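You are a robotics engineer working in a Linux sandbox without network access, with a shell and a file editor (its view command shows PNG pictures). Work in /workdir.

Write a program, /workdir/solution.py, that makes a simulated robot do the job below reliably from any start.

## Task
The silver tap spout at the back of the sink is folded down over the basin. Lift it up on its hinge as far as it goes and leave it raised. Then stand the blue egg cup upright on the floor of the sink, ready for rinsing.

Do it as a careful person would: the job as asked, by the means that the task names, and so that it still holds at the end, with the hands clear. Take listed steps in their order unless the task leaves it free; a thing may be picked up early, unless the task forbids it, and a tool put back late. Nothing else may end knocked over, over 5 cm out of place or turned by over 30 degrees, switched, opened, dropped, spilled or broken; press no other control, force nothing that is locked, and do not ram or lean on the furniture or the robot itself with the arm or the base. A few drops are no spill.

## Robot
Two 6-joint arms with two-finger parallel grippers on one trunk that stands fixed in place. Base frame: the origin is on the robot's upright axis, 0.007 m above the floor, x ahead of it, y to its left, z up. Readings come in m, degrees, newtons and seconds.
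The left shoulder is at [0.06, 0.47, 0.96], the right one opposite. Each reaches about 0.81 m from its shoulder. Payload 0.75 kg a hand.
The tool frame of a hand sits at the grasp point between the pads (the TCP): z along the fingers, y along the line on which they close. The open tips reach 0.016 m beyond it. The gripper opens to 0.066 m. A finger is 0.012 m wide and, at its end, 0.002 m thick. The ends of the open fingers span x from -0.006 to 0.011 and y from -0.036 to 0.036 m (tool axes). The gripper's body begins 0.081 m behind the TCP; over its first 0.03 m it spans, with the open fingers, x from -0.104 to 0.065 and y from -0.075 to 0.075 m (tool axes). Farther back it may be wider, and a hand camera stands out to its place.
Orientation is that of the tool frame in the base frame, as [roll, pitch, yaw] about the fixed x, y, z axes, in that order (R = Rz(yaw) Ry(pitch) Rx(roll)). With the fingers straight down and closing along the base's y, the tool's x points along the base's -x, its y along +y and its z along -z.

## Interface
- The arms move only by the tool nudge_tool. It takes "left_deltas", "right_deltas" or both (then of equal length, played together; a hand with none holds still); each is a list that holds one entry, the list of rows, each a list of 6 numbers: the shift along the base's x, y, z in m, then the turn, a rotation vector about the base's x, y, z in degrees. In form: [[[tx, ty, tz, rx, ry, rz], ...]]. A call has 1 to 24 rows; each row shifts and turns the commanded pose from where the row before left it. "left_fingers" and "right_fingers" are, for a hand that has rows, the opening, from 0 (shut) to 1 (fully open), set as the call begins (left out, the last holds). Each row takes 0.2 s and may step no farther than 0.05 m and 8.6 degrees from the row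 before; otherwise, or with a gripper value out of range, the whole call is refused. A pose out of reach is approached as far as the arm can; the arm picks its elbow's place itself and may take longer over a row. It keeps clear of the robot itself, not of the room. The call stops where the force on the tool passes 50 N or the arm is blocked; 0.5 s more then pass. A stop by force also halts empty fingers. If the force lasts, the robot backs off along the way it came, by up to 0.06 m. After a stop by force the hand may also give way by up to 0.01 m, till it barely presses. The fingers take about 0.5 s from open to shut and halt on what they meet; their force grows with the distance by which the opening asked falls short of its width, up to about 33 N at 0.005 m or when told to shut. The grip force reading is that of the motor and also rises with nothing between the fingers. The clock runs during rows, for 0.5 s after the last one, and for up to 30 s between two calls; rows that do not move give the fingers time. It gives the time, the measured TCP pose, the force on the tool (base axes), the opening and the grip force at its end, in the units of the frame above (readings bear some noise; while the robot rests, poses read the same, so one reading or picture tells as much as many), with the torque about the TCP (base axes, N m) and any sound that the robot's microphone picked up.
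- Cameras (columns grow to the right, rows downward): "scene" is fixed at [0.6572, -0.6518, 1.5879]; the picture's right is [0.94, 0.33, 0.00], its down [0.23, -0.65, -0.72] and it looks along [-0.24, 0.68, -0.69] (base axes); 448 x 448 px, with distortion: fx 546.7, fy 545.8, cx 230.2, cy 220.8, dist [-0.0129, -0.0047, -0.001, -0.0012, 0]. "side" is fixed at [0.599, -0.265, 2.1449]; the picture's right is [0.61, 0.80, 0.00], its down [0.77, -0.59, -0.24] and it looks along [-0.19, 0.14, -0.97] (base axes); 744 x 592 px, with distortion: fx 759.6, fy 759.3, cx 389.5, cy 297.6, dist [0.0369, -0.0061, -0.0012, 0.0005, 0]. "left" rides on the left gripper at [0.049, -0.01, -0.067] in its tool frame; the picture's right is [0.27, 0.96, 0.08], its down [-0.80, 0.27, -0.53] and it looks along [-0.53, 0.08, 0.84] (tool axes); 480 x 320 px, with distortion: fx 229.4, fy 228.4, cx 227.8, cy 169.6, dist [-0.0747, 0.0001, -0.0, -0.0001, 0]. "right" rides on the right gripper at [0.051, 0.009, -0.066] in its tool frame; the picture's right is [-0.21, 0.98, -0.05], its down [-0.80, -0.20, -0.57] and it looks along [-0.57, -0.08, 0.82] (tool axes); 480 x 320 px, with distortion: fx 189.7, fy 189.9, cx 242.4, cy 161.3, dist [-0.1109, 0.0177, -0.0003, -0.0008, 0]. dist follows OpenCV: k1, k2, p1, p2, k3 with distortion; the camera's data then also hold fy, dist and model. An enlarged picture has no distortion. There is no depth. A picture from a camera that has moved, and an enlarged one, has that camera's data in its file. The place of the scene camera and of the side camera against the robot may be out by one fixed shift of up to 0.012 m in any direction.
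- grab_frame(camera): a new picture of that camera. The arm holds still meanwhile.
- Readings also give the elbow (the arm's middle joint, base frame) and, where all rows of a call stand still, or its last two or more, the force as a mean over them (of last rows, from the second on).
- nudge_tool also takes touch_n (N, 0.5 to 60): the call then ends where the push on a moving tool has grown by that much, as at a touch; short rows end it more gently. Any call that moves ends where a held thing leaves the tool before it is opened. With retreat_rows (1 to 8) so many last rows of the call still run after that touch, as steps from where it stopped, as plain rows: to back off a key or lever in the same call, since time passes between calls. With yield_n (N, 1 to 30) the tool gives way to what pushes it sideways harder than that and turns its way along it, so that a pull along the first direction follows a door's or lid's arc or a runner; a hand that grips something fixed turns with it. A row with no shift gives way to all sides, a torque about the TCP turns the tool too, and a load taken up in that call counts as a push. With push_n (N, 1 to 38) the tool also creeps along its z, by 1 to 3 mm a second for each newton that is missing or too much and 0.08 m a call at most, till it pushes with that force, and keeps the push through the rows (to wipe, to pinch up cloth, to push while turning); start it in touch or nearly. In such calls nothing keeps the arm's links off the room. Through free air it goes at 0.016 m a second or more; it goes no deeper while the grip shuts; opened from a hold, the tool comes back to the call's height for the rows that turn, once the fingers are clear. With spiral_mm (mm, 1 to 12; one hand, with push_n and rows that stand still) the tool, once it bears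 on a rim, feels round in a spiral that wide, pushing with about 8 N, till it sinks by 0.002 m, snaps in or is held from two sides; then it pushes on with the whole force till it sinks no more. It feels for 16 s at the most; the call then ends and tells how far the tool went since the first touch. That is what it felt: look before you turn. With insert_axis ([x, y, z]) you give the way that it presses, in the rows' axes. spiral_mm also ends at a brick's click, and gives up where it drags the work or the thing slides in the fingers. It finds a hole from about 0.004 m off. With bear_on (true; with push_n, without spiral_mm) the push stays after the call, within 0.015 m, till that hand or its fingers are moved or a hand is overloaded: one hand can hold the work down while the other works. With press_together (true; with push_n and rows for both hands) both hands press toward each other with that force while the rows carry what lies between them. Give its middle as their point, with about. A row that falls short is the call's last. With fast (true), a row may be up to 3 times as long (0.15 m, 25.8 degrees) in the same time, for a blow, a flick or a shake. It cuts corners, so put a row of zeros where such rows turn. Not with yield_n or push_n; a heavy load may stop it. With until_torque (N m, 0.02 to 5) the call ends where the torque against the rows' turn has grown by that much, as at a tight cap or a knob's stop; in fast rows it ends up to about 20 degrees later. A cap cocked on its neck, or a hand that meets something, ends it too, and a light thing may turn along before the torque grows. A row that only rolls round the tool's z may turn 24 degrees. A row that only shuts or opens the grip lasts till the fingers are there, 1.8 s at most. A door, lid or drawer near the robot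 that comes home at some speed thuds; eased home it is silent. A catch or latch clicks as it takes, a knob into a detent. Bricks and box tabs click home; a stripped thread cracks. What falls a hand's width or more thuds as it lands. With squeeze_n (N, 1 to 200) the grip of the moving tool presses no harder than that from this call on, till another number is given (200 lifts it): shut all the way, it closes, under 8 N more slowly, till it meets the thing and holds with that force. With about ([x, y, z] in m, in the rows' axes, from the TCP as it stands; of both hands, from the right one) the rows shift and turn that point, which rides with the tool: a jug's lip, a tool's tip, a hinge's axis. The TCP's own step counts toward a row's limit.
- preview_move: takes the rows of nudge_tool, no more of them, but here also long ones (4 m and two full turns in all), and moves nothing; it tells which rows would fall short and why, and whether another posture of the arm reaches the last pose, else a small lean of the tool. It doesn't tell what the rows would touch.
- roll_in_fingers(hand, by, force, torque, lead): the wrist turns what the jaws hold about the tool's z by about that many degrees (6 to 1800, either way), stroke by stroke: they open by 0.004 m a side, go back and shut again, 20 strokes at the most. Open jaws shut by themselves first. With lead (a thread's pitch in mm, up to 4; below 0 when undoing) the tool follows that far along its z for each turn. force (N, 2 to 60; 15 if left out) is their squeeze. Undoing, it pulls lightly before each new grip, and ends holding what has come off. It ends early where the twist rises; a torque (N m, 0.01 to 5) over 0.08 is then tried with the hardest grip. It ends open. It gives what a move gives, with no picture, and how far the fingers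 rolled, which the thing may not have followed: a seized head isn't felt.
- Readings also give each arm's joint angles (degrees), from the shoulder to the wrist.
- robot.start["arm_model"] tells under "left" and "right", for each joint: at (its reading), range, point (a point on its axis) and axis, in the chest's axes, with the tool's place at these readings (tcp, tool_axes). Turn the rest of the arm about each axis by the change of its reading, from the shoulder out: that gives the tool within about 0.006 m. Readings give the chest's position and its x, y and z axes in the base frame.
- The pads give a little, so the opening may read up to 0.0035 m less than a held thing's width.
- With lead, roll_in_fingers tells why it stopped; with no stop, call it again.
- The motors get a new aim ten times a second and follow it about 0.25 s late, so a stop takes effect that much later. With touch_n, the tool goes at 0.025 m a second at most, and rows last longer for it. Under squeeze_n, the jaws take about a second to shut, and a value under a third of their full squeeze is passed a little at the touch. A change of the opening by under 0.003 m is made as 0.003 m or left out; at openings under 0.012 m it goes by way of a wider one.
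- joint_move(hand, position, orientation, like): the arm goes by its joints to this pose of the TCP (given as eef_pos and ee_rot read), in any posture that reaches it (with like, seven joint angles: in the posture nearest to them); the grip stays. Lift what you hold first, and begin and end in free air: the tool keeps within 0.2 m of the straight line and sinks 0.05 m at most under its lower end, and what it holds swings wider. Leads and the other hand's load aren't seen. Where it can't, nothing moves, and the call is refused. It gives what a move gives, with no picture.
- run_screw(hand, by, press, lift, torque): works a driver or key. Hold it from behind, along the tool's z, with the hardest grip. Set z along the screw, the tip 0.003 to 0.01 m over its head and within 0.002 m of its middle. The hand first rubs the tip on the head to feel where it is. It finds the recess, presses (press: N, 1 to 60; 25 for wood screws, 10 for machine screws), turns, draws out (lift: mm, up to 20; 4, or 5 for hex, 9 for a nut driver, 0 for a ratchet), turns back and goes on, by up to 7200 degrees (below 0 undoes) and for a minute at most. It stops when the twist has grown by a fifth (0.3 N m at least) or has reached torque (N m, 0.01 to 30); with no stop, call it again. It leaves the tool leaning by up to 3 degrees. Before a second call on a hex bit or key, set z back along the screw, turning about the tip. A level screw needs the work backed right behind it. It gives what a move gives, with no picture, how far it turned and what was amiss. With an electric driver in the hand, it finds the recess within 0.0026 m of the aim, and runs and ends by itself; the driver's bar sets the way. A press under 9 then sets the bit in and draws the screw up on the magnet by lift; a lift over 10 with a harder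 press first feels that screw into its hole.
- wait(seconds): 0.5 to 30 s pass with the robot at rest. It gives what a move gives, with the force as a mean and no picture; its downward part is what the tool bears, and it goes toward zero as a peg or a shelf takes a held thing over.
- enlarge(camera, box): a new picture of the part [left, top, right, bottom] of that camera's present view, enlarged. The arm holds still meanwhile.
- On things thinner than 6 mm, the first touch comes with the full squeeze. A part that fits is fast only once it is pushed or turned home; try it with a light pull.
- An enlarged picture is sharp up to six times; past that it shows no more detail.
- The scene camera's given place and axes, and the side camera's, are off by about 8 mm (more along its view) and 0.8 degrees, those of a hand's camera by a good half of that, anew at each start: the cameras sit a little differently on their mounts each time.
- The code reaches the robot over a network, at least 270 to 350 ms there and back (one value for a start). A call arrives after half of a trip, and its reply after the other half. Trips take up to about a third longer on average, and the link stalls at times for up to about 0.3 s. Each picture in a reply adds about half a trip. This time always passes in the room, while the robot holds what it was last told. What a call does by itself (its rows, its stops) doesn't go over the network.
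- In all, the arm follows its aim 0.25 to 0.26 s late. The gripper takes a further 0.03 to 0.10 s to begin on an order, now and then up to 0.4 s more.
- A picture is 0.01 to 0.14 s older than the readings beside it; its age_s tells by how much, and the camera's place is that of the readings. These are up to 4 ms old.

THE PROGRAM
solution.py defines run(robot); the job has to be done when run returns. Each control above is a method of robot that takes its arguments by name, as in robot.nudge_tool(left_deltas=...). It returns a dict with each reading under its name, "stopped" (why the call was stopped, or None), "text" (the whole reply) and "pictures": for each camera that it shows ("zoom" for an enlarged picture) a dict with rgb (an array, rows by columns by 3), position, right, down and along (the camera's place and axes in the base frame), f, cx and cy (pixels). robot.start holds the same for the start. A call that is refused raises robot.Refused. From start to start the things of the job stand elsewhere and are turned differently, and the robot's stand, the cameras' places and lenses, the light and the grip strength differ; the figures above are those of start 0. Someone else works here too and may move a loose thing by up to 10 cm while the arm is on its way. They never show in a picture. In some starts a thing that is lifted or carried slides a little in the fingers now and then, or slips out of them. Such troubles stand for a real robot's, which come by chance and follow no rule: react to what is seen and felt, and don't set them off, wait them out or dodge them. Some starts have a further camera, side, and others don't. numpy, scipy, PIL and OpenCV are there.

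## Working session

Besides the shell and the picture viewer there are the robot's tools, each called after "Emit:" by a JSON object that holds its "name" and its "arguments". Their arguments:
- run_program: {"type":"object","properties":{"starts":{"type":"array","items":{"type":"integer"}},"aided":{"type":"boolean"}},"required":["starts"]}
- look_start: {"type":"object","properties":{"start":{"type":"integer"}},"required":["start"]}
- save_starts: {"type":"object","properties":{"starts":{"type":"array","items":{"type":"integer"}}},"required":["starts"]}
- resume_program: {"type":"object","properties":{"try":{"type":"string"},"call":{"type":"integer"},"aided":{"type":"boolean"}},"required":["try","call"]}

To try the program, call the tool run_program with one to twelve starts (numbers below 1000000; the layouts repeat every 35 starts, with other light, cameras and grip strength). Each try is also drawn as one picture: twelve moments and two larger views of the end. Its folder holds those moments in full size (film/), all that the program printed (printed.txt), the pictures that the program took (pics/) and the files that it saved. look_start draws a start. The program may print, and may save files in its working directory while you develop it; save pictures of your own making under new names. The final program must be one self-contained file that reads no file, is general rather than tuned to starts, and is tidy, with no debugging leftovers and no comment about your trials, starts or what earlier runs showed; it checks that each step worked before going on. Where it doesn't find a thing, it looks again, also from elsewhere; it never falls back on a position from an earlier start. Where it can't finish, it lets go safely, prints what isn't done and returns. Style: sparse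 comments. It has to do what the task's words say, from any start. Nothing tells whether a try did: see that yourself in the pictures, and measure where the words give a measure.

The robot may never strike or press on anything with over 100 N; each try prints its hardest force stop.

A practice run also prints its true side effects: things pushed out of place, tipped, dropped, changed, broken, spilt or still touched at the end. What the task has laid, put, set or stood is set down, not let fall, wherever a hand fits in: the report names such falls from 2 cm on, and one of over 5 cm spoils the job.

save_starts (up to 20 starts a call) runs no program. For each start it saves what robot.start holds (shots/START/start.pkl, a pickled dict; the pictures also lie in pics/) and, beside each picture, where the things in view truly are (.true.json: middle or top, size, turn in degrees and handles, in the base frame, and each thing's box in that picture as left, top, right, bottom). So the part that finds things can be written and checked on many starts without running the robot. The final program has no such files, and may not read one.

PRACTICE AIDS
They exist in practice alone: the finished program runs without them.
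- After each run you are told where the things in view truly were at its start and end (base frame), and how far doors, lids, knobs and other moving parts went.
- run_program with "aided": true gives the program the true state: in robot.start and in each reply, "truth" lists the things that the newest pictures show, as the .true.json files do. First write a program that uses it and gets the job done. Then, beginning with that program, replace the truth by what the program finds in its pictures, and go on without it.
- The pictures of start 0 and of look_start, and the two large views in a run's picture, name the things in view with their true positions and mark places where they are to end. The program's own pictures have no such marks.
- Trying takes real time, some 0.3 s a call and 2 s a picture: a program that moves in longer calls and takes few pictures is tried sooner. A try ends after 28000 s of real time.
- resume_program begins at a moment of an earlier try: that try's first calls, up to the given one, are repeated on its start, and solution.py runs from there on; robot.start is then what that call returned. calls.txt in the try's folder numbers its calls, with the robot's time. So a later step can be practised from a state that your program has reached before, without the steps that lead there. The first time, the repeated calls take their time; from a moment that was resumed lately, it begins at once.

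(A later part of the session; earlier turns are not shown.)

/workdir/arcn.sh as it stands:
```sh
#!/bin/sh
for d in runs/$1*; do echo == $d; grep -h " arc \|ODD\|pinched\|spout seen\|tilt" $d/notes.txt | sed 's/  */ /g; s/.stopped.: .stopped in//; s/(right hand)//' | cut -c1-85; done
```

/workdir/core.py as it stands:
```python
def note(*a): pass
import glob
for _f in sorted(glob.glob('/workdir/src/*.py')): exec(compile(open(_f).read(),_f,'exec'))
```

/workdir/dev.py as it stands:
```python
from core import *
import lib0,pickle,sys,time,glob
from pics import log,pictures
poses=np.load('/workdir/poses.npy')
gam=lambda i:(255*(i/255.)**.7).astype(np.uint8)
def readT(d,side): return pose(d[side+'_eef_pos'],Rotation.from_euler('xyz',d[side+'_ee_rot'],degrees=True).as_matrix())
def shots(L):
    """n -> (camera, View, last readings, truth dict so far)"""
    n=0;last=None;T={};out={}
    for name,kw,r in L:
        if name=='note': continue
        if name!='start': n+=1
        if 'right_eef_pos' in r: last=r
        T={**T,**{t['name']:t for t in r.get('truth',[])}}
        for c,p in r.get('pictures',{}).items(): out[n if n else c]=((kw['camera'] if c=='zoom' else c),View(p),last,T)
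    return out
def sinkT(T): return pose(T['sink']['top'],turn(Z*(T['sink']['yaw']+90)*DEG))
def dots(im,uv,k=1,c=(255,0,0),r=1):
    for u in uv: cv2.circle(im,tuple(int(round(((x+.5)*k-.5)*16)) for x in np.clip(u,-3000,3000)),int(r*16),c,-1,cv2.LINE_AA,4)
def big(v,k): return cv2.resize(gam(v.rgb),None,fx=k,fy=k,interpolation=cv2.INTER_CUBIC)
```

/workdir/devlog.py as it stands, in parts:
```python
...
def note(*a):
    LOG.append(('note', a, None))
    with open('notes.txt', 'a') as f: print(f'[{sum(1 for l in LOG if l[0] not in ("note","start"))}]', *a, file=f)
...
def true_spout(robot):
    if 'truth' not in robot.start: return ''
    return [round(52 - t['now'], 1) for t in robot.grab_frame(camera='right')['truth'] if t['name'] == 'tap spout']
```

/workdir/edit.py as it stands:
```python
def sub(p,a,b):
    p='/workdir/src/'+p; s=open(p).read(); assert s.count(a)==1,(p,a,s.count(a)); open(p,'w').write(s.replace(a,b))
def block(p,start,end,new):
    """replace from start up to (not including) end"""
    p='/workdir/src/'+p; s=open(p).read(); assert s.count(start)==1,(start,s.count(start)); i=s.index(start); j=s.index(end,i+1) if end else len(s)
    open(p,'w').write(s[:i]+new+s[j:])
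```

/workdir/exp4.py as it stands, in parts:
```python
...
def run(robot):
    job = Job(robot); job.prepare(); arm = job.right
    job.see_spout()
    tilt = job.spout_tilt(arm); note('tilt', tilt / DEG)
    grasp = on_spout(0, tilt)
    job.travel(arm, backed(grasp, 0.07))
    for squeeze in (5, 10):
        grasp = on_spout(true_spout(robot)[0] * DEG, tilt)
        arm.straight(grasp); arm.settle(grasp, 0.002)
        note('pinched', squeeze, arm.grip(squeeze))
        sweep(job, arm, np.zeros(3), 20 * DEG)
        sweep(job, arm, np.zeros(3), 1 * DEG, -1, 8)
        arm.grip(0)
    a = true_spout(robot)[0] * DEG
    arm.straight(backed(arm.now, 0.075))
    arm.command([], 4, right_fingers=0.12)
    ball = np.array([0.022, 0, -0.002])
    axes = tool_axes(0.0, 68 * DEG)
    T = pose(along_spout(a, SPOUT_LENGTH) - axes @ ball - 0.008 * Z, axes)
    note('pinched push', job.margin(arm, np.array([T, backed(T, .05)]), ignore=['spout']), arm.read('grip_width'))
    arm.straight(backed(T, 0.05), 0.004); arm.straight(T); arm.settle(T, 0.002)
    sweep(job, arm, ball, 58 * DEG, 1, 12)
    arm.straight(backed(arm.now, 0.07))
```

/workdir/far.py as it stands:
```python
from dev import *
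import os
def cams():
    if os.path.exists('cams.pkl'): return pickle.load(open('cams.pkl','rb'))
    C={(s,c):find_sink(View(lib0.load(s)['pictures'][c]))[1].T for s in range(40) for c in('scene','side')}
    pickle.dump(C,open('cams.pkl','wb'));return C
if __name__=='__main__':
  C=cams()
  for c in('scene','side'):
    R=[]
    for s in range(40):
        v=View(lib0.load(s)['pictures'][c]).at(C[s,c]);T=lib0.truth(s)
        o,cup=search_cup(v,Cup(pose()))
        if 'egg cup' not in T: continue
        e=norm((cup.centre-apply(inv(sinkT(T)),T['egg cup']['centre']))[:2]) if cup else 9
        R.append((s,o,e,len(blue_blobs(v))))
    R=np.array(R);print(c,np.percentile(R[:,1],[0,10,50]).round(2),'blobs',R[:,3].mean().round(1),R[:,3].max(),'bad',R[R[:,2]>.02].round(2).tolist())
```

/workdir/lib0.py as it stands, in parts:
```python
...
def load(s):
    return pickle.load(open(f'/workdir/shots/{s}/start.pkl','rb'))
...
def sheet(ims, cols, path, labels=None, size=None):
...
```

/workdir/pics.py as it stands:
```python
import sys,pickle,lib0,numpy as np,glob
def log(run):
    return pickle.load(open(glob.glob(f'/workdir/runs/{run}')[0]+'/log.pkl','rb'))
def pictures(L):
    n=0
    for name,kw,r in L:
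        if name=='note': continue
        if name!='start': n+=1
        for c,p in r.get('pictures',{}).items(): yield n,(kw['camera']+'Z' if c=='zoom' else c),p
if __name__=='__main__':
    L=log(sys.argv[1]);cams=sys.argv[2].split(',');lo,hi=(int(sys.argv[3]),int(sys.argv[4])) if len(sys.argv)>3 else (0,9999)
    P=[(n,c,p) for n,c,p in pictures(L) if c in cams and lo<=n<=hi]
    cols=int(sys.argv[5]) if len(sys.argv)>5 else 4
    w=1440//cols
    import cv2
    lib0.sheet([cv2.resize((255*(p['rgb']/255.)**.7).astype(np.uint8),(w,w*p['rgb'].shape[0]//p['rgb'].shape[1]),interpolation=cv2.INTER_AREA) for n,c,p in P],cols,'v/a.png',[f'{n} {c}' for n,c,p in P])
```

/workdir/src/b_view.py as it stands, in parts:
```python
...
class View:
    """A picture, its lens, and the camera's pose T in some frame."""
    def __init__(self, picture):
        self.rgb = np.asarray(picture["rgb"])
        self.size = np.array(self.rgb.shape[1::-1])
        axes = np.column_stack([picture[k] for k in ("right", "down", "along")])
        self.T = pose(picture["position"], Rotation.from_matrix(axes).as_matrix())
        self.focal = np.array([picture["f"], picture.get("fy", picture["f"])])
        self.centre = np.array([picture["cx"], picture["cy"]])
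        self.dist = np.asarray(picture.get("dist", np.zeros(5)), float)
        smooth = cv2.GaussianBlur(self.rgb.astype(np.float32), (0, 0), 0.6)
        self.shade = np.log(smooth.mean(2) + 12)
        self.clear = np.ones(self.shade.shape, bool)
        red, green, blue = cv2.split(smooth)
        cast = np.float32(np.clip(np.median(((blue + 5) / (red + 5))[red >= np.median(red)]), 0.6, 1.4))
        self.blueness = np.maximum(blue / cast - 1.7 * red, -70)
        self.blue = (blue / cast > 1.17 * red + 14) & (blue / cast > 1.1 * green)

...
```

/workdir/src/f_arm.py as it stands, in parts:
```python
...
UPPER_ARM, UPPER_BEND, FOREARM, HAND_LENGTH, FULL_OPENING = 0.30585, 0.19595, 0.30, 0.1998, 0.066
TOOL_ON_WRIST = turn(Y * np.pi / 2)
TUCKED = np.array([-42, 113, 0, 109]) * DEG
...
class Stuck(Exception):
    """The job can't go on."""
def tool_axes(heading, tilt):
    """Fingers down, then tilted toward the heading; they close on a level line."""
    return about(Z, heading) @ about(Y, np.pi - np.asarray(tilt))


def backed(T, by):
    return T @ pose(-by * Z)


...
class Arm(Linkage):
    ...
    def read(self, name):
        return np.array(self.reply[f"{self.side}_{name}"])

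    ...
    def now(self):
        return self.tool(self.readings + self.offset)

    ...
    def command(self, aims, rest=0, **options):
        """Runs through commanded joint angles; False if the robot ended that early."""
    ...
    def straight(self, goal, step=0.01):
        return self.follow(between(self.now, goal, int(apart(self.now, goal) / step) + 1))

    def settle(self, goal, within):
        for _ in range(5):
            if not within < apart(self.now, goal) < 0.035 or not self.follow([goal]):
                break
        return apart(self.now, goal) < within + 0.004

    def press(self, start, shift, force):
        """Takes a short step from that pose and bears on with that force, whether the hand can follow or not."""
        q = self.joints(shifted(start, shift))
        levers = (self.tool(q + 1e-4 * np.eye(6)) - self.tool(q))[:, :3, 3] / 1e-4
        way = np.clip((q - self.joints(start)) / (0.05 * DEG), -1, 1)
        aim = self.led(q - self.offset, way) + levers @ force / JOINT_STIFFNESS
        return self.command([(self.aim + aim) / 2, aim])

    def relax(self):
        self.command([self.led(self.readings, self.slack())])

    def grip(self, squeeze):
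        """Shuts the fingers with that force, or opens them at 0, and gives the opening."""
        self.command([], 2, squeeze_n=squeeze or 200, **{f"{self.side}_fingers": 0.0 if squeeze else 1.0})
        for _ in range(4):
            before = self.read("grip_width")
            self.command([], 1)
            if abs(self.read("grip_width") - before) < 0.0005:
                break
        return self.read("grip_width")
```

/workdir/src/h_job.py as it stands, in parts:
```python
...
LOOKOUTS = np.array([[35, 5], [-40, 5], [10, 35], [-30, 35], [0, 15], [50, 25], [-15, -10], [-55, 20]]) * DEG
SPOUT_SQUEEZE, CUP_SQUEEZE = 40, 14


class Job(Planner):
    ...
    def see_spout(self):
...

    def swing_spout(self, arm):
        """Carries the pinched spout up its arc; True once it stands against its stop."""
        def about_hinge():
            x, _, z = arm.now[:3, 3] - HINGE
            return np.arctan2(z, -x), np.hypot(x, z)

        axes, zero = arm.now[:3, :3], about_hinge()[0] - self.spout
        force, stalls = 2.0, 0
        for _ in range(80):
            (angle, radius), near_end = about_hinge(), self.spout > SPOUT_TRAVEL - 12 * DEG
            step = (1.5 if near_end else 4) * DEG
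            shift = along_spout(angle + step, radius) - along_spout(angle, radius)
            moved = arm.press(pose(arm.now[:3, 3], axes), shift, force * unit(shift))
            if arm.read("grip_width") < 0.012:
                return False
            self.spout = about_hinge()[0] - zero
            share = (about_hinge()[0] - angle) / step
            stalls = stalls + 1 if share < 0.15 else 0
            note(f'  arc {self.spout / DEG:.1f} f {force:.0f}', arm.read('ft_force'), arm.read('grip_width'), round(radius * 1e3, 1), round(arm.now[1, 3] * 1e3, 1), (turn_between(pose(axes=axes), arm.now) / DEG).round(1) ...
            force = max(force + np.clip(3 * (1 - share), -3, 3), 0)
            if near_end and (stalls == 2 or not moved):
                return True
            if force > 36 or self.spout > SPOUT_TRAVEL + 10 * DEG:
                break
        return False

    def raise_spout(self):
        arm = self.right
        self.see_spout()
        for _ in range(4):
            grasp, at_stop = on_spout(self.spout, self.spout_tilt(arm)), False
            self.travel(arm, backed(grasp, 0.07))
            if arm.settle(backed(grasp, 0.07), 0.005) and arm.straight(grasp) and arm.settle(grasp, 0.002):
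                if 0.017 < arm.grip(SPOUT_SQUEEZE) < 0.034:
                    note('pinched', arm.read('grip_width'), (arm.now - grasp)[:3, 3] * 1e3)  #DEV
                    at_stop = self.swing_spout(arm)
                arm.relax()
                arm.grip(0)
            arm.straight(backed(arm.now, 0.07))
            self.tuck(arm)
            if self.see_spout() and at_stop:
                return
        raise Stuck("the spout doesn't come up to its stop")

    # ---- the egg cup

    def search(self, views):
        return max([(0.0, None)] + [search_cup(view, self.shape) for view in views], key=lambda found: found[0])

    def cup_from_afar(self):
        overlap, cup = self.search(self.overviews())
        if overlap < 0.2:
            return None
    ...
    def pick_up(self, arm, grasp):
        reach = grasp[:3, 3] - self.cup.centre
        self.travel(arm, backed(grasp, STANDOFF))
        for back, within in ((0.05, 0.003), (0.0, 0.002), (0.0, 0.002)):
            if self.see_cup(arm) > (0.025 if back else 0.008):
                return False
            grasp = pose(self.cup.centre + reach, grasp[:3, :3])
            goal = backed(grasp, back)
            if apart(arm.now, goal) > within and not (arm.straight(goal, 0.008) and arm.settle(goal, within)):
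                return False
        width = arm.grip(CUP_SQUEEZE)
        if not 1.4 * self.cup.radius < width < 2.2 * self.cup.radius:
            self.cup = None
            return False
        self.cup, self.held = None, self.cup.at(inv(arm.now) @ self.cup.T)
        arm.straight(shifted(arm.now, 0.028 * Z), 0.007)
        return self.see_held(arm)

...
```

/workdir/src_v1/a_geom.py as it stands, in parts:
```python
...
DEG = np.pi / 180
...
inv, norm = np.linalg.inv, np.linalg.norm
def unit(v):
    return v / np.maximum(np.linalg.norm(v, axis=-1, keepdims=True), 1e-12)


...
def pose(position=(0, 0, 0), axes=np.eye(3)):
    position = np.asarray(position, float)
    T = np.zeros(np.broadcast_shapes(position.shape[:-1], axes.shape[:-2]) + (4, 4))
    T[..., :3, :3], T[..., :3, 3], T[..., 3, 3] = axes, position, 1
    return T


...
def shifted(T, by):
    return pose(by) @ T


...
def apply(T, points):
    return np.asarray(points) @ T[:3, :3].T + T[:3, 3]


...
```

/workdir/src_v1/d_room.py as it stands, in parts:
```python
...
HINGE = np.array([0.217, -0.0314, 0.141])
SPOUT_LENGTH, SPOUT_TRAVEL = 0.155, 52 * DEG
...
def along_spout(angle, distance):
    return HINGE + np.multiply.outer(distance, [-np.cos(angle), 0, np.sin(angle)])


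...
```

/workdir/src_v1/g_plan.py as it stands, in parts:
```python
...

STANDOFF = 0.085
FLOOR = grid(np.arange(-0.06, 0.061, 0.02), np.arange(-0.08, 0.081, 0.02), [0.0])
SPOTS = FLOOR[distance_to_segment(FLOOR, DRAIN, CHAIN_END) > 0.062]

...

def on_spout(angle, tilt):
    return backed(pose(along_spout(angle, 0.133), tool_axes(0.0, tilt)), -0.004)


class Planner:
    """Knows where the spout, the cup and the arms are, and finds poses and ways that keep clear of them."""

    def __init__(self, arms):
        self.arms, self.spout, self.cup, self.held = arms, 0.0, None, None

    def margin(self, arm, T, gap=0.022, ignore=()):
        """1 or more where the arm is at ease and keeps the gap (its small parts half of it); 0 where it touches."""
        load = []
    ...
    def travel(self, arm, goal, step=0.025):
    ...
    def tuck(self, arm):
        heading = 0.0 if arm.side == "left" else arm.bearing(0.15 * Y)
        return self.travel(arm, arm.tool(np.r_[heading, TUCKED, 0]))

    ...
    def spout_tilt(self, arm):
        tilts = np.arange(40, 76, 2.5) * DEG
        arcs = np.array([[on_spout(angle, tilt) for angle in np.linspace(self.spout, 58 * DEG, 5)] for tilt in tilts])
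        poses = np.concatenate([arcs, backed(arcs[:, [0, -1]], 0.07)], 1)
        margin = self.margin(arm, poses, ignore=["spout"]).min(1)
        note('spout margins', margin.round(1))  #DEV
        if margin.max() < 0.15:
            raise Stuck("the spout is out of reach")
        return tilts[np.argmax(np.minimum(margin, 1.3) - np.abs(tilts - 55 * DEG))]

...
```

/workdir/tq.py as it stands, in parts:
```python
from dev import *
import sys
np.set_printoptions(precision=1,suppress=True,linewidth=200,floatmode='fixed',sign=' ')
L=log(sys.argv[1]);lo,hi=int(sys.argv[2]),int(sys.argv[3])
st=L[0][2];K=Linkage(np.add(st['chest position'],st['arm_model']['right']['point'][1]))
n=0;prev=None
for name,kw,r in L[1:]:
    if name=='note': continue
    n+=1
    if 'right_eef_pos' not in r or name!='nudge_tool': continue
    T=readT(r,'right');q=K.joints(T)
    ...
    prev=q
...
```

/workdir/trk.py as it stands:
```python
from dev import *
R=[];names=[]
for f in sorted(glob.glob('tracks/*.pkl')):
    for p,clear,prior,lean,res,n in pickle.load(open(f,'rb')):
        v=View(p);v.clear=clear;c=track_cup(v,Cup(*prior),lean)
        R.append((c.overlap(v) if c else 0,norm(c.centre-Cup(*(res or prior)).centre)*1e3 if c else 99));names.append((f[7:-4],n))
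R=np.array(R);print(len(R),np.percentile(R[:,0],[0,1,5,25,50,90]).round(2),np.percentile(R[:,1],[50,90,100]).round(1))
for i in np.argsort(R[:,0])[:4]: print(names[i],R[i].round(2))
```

```bash
cd /workdir && python3 - <<'E'
from edit import *
sub('b_view.py',"(blue / cast > 1.17 * red + 14) & (blue / cast > 1.1 * green)","blue / cast > np.maximum(np.minimum(1.45 * red + 6, 1.16 * red + 14), 1.1 * green)")
s=open('exp4.py').read()
i=s.index("    for squeeze in (5, 10)");j=s.index("    arm.command([], 4")
s=s[:i]+"    a = 0.0\n"+s[j:]
s=s.replace("ball = np.array([0.022, 0, -0.002])","ball = np.array([-0.021, 0, -0.003])").replace("tool_axes(0.0, 68 * DEG)","tool_axes(0.0, 72 * DEG)").replace("0.008 * Z","0.010 * Z").replace("58 * DEG, 1, 12","56 * DEG, 1, 16").replace("note('pinched push', job.margin(arm, np.array([T, backed(T, .05)]), ignore=['spout'])","note('pinched push', [round(job.margin(arm, np.array([P, backed(P, .05), shifted(P, [.06, 0, .135])]), ignore=['spout']).min(), 1) for t in (55, 60, 65, 70, 75, 80, 85) for P in [pose(T[:3, 3], tool_axes(0., t * DEG))]]")
open('exp4.py','w').write(s)
E
python3 far.py | cut -c1-80 & python3 trk.py; wait; ./build.sh dev exp4.py
```

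```text
234 [0.67 0.81 0.86 0.9  0.93 0.97] [0.1 0.3 2. ]
('009_start8', 54) [0.67 0.04]
('009_start8', 63) [0.78 0.05]
('013_start21', 113) [0.8  0.88]
('013_start21', 98) [0.82 0.15]
scene [0.19 0.77 0.81] blobs 2.6 6.0 bad [[10.0, 0.19, 0.02, 3.0]]
side [0.   0.11 0.67] blobs 3.4 8.0 bad [[14.0, 0.09, 0.5, 3.0], [21.0, 0.1, 0.4
1223 solution.py
```

Emit:
{"name": "run_program", "arguments": {"starts": [21,22], "aided": true}}

```text
start 21: the program ran to its end; ended at 71 s after 51 calls; force stops 1, the hardest at 50 N; side effects: none; picture: runs/015_start21/film.png
truly, at the start (base frame, m): tap spout middle [0.717, -0.18, 0.894], turned to 52.0 degrees (shut 0.0, open 52.0); egg cup middle [0.474, 0.073, 0.899], turned 75.0 degrees; sink top [0.592, -0.158, 0.754], turned -86.0 degrees; right igniter button middle [0.477, 0.227, 0.867], slid to -0.0 (shut 0.0, open 0.003); right hob knob middle [0.456, 0.261, 0.867], turned to 0.0 degrees (shut 0.0, open 150.0); left hob knob middle [0.443, 0.436, 0.867], turned to 0.0 degrees (shut 0.0, open 150.0)
truly, at the end (base frame, m): tap spout middle [0.752, -0.178, 0.968], turned to 0.0 degrees (shut 0.0, open 52.0); egg cup middle [0.474, 0.073, 0.899], turned 75.0 degrees; sink top [0.592, -0.158, 0.754], turned -86.0 degrees; hand shower middle [0.744, -0.013, 0.922], turned -86.0 degrees; tap knob middle [0.813, -0.244, 0.897], turned to -0.0 degrees (shut 0.0, open 90.0); shower valve knob middle [0.796, -0.068, 0.894], turned to 0.0 degrees (shut 0.0, open 90.0); plug chain middle [0.677, -0.203, 0.778]; sink plug middle [0.603, -0.162, 0.763], turned -111.0 degrees; cutlery drawer middle [0.539, -0.174, 0.673], slid to 0.0 (shut 0.0, open 0.31); left hob knob middle [0.443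, 0.436, 0.867], turned to 0.0 degrees (shut 0.0, open 150.0); left igniter button middle [0.458, 0.473, 0.867], slid to -0.0 (shut 0.0, open 0.003); right hob knob middle [0.456, 0.261, 0.867], turned to 0.0 degrees (shut 0.0, open 150.0); wire clip middle [0.545, 0.419, 0.864], turned -86.0 degrees
truly, parts that move: tap spout turns from 0 (shut) to 52 (open) degrees: 52 at the start, -0 to 52 on the way, 0 at the end; right igniter button slides from 0 (shut) to 3 (open) mm: -0 at the start, -0 to -0 on the way, -0 at the end; right hob knob turns from 0 (shut) to 150 (open) degrees: 0 at the start, 0 to 0 on the way, 0 at the end; left hob knob turns from 0 (shut) to 150 (open) degrees: 0 at the start, 0 to 0 on the way, 0 at the end; left igniter button slides from 0 (shut) to 3 (open) mm: -0 at the start, -0 to -0 on the way, -0 at the end; cutlery drawer slides from 0 (shut) to 310 (open) mm: 0 at the start, 0 to 0 on the way, 0 at the end; tap knob turns from 0 (shut) to 90 (open) degrees: -0 at the start, -0 to -0 on the way, -0 at the end; shower valve knob turns from 0 (shut) to 90 (open) degrees: 0 at the start, 0 to 0 on the way, 0 at the end

start 22: the program ran to its end; ended at 59 s after 37 calls; force stops 0; side effects: none; picture: runs/015_start22/film.png
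truly, at the start (base frame, m): tap spout middle [0.673, -0.114, 0.888], turned to 52.0 degrees (shut 0.0, open 52.0); egg cup middle [0.376, 0.16, 0.894], turned -87.0 degrees; sink top [0.548, -0.087, 0.748], turned -88.0 degrees; right igniter button middle [0.446, 0.302, 0.861], slid to -0.0 (shut 0.0, open 0.003); right hob knob middle [0.427, 0.336, 0.861], turned to 0.0 degrees (shut 0.0, open 150.0); sink plug middle [0.559, -0.092, 0.757], turned -113.0 degrees; plug chain middle [0.632, -0.135, 0.772]; cutlery drawer middle [0.495, -0.101, 0.667], slid to 0.0 (shut 0.0, open 0.31); hand shower middle [0.706, 0.052, 0.916], turned -88.0 degrees
truly, at the end (base frame, m): tap spout middle [0.673, -0.114, 0.894], turned to 48.7 degrees (shut 0.0, open 52.0); egg cup middle [0.376, 0.16, 0.894], turned -87.0 degrees; sink top [0.548, -0.087, 0.748], turned -88.0 degrees; sink plug middle [0.559, -0.092, 0.757], turned -113.0 degrees; plug chain middle [0.632, -0.135, 0.772]; tap knob middle [0.767, -0.181, 0.891], turned to -0.0 degrees (shut 0.0, open 90.0); cutlery drawer middle [0.495, -0.101, 0.667], slid to 0.0 (shut 0.0, open 0.31); hand shower middle [0.706, 0.052, 0.916], turned -88.0 degrees; shower valve knob middle [0.755, -0.004, 0.888], turned to 0.0 degrees (shut 0.0, open 90.0); left hob knob middle [0.42, 0.511, 0.861], turned to 0.0 degrees (shut 0.0, open 150.0); left igniter button middle [0.436, 0.548, 0.861], slid to -0.0 (shut 0.0, open 0.003); right hob knob middle [0.427, 0.336, 0.861], turned to 0.0 degrees (shut 0.0, open 150.0); beaker middle [0.641, -0.432, 0.684], turned -65.0 degrees; right igniter button middle [0.446, 0.302, 0.861], slid to -0.0 (shut 0.0, open 0.003); wire clip middle [0.522, 0.491, 0.858], turned -88.0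 degrees; upper sink cupboard door middle [0.346, -0.099, 0.513], turned to 0.0 degrees (shut 0.0, open 100.0)
truly, parts that move: tap spout turns from 0 (shut) to 52 (open) degrees: 52 at the start, 48.7 to 52 on the way, 48.7 at the end; right igniter button slides from 0 (shut) to 3 (open) mm: -0 at the start, -0 to -0 on the way, -0 at the end; right hob knob turns from 0 (shut) to 150 (open) degrees: 0 at the start, 0 to 0 on the way, 0 at the end; cutlery drawer slides from 0 (shut) to 310 (open) mm: 0 at the start, 0 to 0 on the way, 0 at the end; left hob knob turns from 0 (shut) to 150 (open) degrees: 0 at the start, 0 to 0 on the way, 0 at the end; left igniter button slides from 0 (shut) to 3 (open) mm: -0 at the start, -0 to -0 on the way, -0 at the end; tap knob turns from 0 (shut) to 90 (open) degrees: -0 at the start, -0 to -0 on the way, -0 at the end; shower valve knob turns from 0 (shut) to 90 (open) degrees: 0 at the start, 0 to 0 on the way, 0 at the end
```

```bash
cd /workdir && ./arcn.sh 015
```

```text
== runs/015_start21
[15] spout seen 0.0 2
[15] tilt 72.5
[17] pinched push [0.7, 0.9, 1.1, 1.0, 0.4, -0.4, -1.4] 0.0079
[21] arc -0.5 f 1 [ 14.6 9.1 -12.1] 0.0079 154.3 -31.6 [0.1]
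[23] arc -0.3 f 2 [ 11. 6.5 -14.8] 0.0083 154.1 -31.7 [0.1]
[25] arc 2.0 f 4 [ 15.1 10.1 -15.2] 0.0079 154.8 -31.3 [2.6]
[27] arc 4.8 f 5 [ -4.6 -1.3 -14.6] 0.0079 155.0 -30.5 [5.9]
[29] arc 10.9 f 6 [ -5. -0.8 -13.5] 0.0079 155.5 -28.4 [12.4]
[31] arc 15.8 f 5 [ -0.4 1.8 -14.1] 0.0079 155.9 -27.1 [17.6]
[33] arc 19.8 f 4 [ -2.1 2.3 -14.7] 0.0083 156.5 -26.2 [21.8]
[35] arc 23.9 f 4 [ 0.2 1.7 -14. ] 0.0083 156.7 -26.3 [26.2]
[37] arc 28.3 f 4 [ -0.9 2.1 -13.2] 0.0083 157.0 -26.3 [30.6]
[39] arc 32.0 f 4 [-7.3 -1.9 -8.9] 0.0083 157.4 -26.3 [34.6]
[41] arc 36.9 f 4 [-16.1 -8.7 -2.2] 0.0083 157.1 -26.6 [40.0]
[43] arc 41.3 f 3 [-18.2 -10.3 -1.3] 0.0083 158.9 -26.7 [45.0]
[45] arc 45.4 f 3 [-18.7 -9.2 -1.3] 0.0083 160.3 -26.7 [49.4]
[47] arc 48.0 f 3 [-35.4 -15.3 0.8] 0.0086 161.4 -25.8 [52.0]
[48] ODD { row 2 : the force on the tool passed its limit at 50 N (the readings are f
[49] arc 48.0 f 4 [8.5 6.2 0.1] 0.0083 160.7 -25.5 [52.0]
== runs/015_start22
[15] spout seen 0.0 2
[15] tilt 75.0
[17] pinched push [0.7, 1.1, 1.5, 1.1, 0.4, -0.4, -1.4] 0.0075
[21] arc -0.1 f 1 [10.8 7.8 -9.7] 0.0075 156.2 -31.6 [0.0]
[23] arc 0.3 f 2 [ 7.9 8.9 -14.4] 0.0078 155.5 -31.7 [0.0]
[25] arc 0.4 f 4 [ 11.3 12.6 -19.4] 0.0075 156.5 -31.7 [0.1]
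[27] arc 0.5 f 6 [ 11.4 14.1 -21. ] 0.0072 156.5 -31.6 [0.2]
[29] arc 0.6 f 9 [ 7.6 9.6 -24.1] 0.0072 156.3 -31.6 [0.3]
[31] arc 0.9 f 11 [ -0.7 1.2 -26.8] 0.0072 156.2 -31.5 [0.5]
[33] arc 1.4 f 13 [ 2.8 8.5 -30.7] 0.007 156.2 -31.4 [1.0]
[35] arc 3.2 f 16 [ -2.6 2.8 -31.3] 0.007 156.4 -28.2 [3.3]
```

```bash
cd /workdir; python3 tq.py 015_start22 17 37;  python3 tq.py 015_start21 19 30; python3 - <<'E'
from dev import *
S=shots(log('015_start21'));S2=shots(log('015_start22'))
ims=[gam(S[23][1].rgb),gam(S[35][1].rgb),gam(S[47][1].rgb),gam(S2[23][1].rgb),gam(S2[35][1].rgb)]
for p,clear,prior,lean,res,n in pickle.load(open('tracks/009_start8.pkl','rb')):
    if n==54: v=View(p);ims.append(np.where(v.blue[...,None],[255,0,0],gam(v.rgb)).astype(np.uint8));print(v.rgb[60:130:10,240])
lib0.sheet(ims,3,'v/a.png')
E
```

```text
17 dq [-0.2  0.0  0.3 -0.7 -0.4  1.0] tau [-0.9  3.0  1.7  0.4 -0.4 -0.1] T [ 0.1  0.1 -0.1] 
18 dq [ 0.5  1.8  1.4 -0.1 -0.6  2.7] tau [ 0.2  3.1  2.7  0.7 -0.8 -0.1] T [-0.1 -0.2 -0.4] 
19 dq [ -3.9   6.6 -10.7   0.7  -3.8  -4.9] tau [ 1.9  2.0 -2.2 -0.8 -2.3  0.0] T [-0.1 -0.3 -0.2] 
20 dq [ 0.0 -1.1 -0.1  1.8 -0.6 -2.5] tau [-0.7 -4.8 -0.2  0.1  1.9  0.1] T [-0.1 -0.1  0.0] 
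22 dq [ 0.1 -0.4  0.1  1.1 -0.1 -1.5] tau [-2.0 -7.9 -2.2 -0.3  2.3  0.1] T [-0.2 -0.3 -0.2] 
24 dq [ 0.0 -0.0 -0.0  0.2 -0.0 -0.4] tau [ -2.9 -10.5  -2.8  -0.4   3.3   0.1] T [-0.2 -0.3 -0.2] 
26 dq [-0.0  0.0  0.0 -0.3  0.0  0.7] tau [ -3.8 -11.6  -3.2  -0.7   4.1  -0.0] T [ 0.0  0.0 -0.1] 
28 dq [-0.0 -0.0  0.0 -0.1 -0.0 -0.3] tau [ -3.1 -14.1  -5.9  -1.4   4.4  -0.1] T [ 0.2  0.2  0.4] 
30 dq [ 0.0 -0.0 -0.1  0.3  0.1 -0.4] tau [ -1.5 -17.0 -10.0  -2.4   3.7   0.2] T [ 0.0  0.1  0.6] 
32 dq [ 0.1  0.0 -0.1  0.1  0.4  0.2] tau [ -3.8 -18.7  -9.4  -2.4   4.7  -0.0] T [ 0.1  0.0  0.1] 
34 dq [ 0.2 -0.0 -0.7 -0.0  0.1 -0.3] tau [ -3.0 -20.1 -11.9  -2.9   4.6   0.2] T [-0.0  0.3  0.6] 
36 dq [ 0.1  0.0 -0.2  0.6 -0.1 -0.4] tau [ 0.1 -4.5 -5.4 -1.4 -0.6  0.1] T [-0.2 -0.3 -0.2] 
37 dq [ 5.6 -9.5 14.3  0.1  5.1  4.9] tau [-1.8 -4.4  1.4  0.8  2.9  0.1] T [ 0.0  0.2  0.4] 
[  49.1   38.1   94.0 -102.7   47.1  128.1]
19 dq [ -3.0   7.6 -12.9   2.7  -5.0  -6.1] tau [ 0.7  2.6 -1.6 -0.4 -1.5  0.0] T [-0.1 -0.3 -0.2] 
20 dq [ 0.1 -1.0 -0.0  2.1 -0.4 -2.2] tau [-1.4 -6.2 -0.2  0.2  1.9  0.0] T [-0.1 -0.2 -0.1] 
22 dq [ 0.1 -0.3  0.0  1.6 -0.5 -1.8] tau [-0.7 -8.3 -2.3 -0.3  1.9  0.1] T [-0.1 -0.3 -0.2] 
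24 dq [ 0.0 -0.7  0.2  0.1 -0.1  0.0] tau [-2.1 -8.5 -1.5 -0.1  3.0 -0.0] T [ 0.1  0.2  0.2] 
26 dq [ 0.2 -0.7 -0.1  0.9  0.2 -0.9] tau [ -0.8 -10.0  -7.1  -1.2   2.3   0.1] T [ 0.0  0.2  0.3] 
28 dq [ 0.1 -1.3 -0.7  1.8 -0.4 -2.3] tau [-0.8 -9.0 -6.5 -1.1  1.5  0.1] T [-0.2 -0.2 -0.1] 
30 dq [-0.0 -1.1 -0.9  2.6 -0.9 -3.0] tau [-1.0 -9.1 -5.5 -0.9  1.6  0.1] T [-0.2 -0.2 -0.2] 
[ 35.1  29.6  83.5 -89.2  30.2 106.1]
[[63 53 46]
 [48 41 33]
 [ 6 18 31]
 [ 6 19 34]
 [ 8 19 33]
 [21 26 37]
 [83 78 75]]
```

View /workdir/v/a.png

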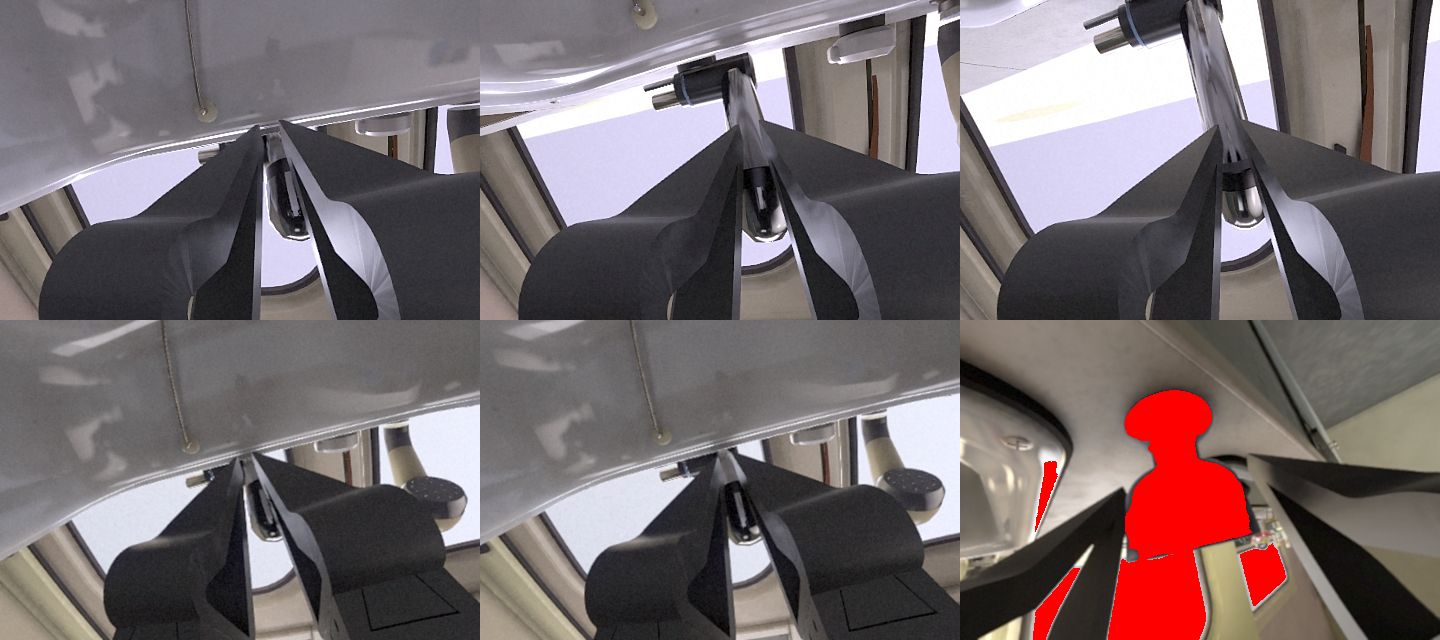

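```bash
cd /workdir && cp -r src src_v2 && cat > t.py <<'E'
from edit import *
sub('b_view.py',"        self.blue = blue / cast > np.maximum(np.minimum(1.45 * red + 6, 1.16 * red + 14), 1.1 * green)","        self.blue = (blue / cast > np.maximum(np.minimum(1.5 * red + 6, 1.16 * red + 14), 1.1 * green)) & (red < 135)")
block('g_plan.py',"def on_spout(angle, tilt):","class Planner",'''def under_spout(angle, tilt):
    """The tool's pose with the spout's tip at that angle lying in the groove between the fingers."""
    return pose(along_spout(angle, SPOUT_LENGTH), tool_axes(0.0, tilt)) @ pose(-CRADLE)


''')
sub('g_plan.py',"STANDOFF = 0.085\n","STANDOFF = 0.085\nCRADLE, CRADLE_OPENING, CRADLE_CLEARANCE = np.array([-0.0195, -0.002, -0.007]), 0.012, 6 * DEG\n")
block('g_plan.py',"        tilts = np.arange(40, 76, 2.5) * DEG","        poses = np.concatenate([arcs","""        tilts, angles = np.arange(50, 76, 2.5) * DEG, np.linspace(self.spout - CRADLE_CLEARANCE, SPOUT_TRAVEL, 5)
        arcs = np.array([[under_spout(angle, tilt) for angle in angles] for tilt in tilts])
""")
sub('g_plan.py',"np.minimum(margin, 1.3) - np.abs(tilts - 55 * DEG)","np.minimum(margin, 1) + tilts")
sub('g_plan.py',"backed(arcs[:, [0, -1]], 0.07)","backed(arcs[:, [0, -1]], 0.06)")
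sub('h_job.py',"SPOUT_SQUEEZE, CUP_SQUEEZE = 40, 14\n","")
block('h_job.py',"    def swing_spout(self, arm):","    # ---- the egg cup",'''    def swing_spout(self, arm):
        """Lifts the spout's tip along its arc with as much force as it takes; True once it stands at its stop."""
        def about_hinge():
            x, y, z = apply(arm.now, CRADLE) - HINGE
            return np.arctan2(z, -x), np.hypot(x, z), y

        axes, force, stalls = arm.now[:3, :3], 2.0, 0
        for _ in range(80):
            angle, radius, aside = about_hinge()
            step = np.clip((SPOUT_TRAVEL - angle) / 2 - 3 * DEG, DEG, 4 * DEG)
            target = along_spout(angle + step, np.clip(radius, SPOUT_LENGTH - 0.003, SPOUT_LENGTH + 0.008))
            shift = target + np.clip(aside, -0.007, 0.007) * Y - apply(arm.now, CRADLE)
            arm.press(pose(arm.now[:3, 3], axes), shift, force * unit(np.cross(Y, target - HINGE)))
            share = (about_hinge()[0] - angle) / step
            stalls = stalls + 1 if share * step < 0.25 * DEG else 0
            note(f'  arc {about_hinge()[0] / DEG:.1f} f {force:.0f}', arm.read('ft_force'), arm.read('grip_width'), round(radius * 1e3, 1), round(aside * 1e3, 1), true_spout(self.robot))  #DEV
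            force = np.clip(force + 2.5 * (1 - max(share, 0)), 0, 32)
            if angle > SPOUT_TRAVEL - 12 * DEG and stalls >= (2 if norm(arm.read("ft_force")) > 38 else 4):
                return True
            if stalls > 14 or angle > SPOUT_TRAVEL + 3 * DEG:
                break
        return False

    def raise_spout(self):
        arm = self.right
        self.see_spout()
        for aside in 0, 0.005, -0.005, 0:
            below = shifted(under_spout(self.spout - CRADLE_CLEARANCE, self.spout_tilt(arm)), aside * Y)
            self.travel(arm, backed(below, 0.06))
            arm.grip(CRADLE_OPENING)
            at_stop = (arm.settle(backed(below, 0.06), 0.005) and arm.straight(below) and arm.settle(below, 0.003)
                       and self.swing_spout(arm))
            arm.relax()
            arm.straight(backed(arm.now, 0.06))
            arm.grip(FULL_OPENING)
            self.spout = SPOUT_TRAVEL
            self.tuck(arm)
            if self.see_spout() and at_stop:
                return
        raise Stuck("the spout doesn't come up to its stop")

''')
block('f_arm.py',"    def grip(self, squeeze):","        for _ in range(4):\n            before",'''    def grip(self, opening):
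        """Moves the fingers toward that opening and gives the one at which they come to rest."""
        self.command([], 2, squeeze_n=200 if opening else SQUEEZE, **{f"{self.side}_fingers": opening / FULL_OPENING})
''')
sub('f_arm.py',"TOOL_ON_WRIST = ","SQUEEZE = 14\nTOOL_ON_WRIST = ")
sub('h_job.py',"arm.grip(CUP_SQUEEZE)","arm.grip(0)")
sub('h_job.py',"        self.held = None\n        arm.grip(0)","        self.held = None\n        arm.grip(FULL_OPENING)")
E
python3 t.py; python3 far.py | cut -c1-80 & python3 trk.py; wait; ./build.sh dev
cat > arcsum.sh <<'E'
#!/bin/sh
for d in runs/$1_*; do echo ${d#runs/} $(grep -E ' arc |spout seen' $d/notes.txt | sed 's/\[ */[/g; s/ *\]/]/g' | awk '/seen/{printf "S%d ", $4; next}{gsub(/[][]/,""); printf "%d:%s ", $3, $5; l=sprintf("(F%d r%d y%d)", sqrt($6*$6+$7*$7+$8*$8), $10, $11)} END{print l}') "|" $(grep held $d/notes.txt | grep -v ODD | awk '{print $3*1000}' ); grep ODD $d/notes.txt | sed 's/.stopped.: .stopped in//; s/(right hand)//' | cut -c1-70; done
E
```

```text
234 [0.8  0.83 0.86 0.9  0.92 0.97] [0.1 0.3 1.6]
('013_start21', 113) [0.8  0.82]
('013_start21', 98) [0.82 0.15]
('010_start24', 92) [0.83 0.14]
('009_start4', 50) [0.83 0.07]
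scene [0.19 0.77 0.81] blobs 2.4 6.0 bad [[10.0, 0.19, 0.02, 2.0]]
side [0.   0.08 0.66] blobs 3.2 8.0 bad [[25.0, 0.08, 0.04, 3.0], [27.0, 0.0, 9.
1189 solution.py
```

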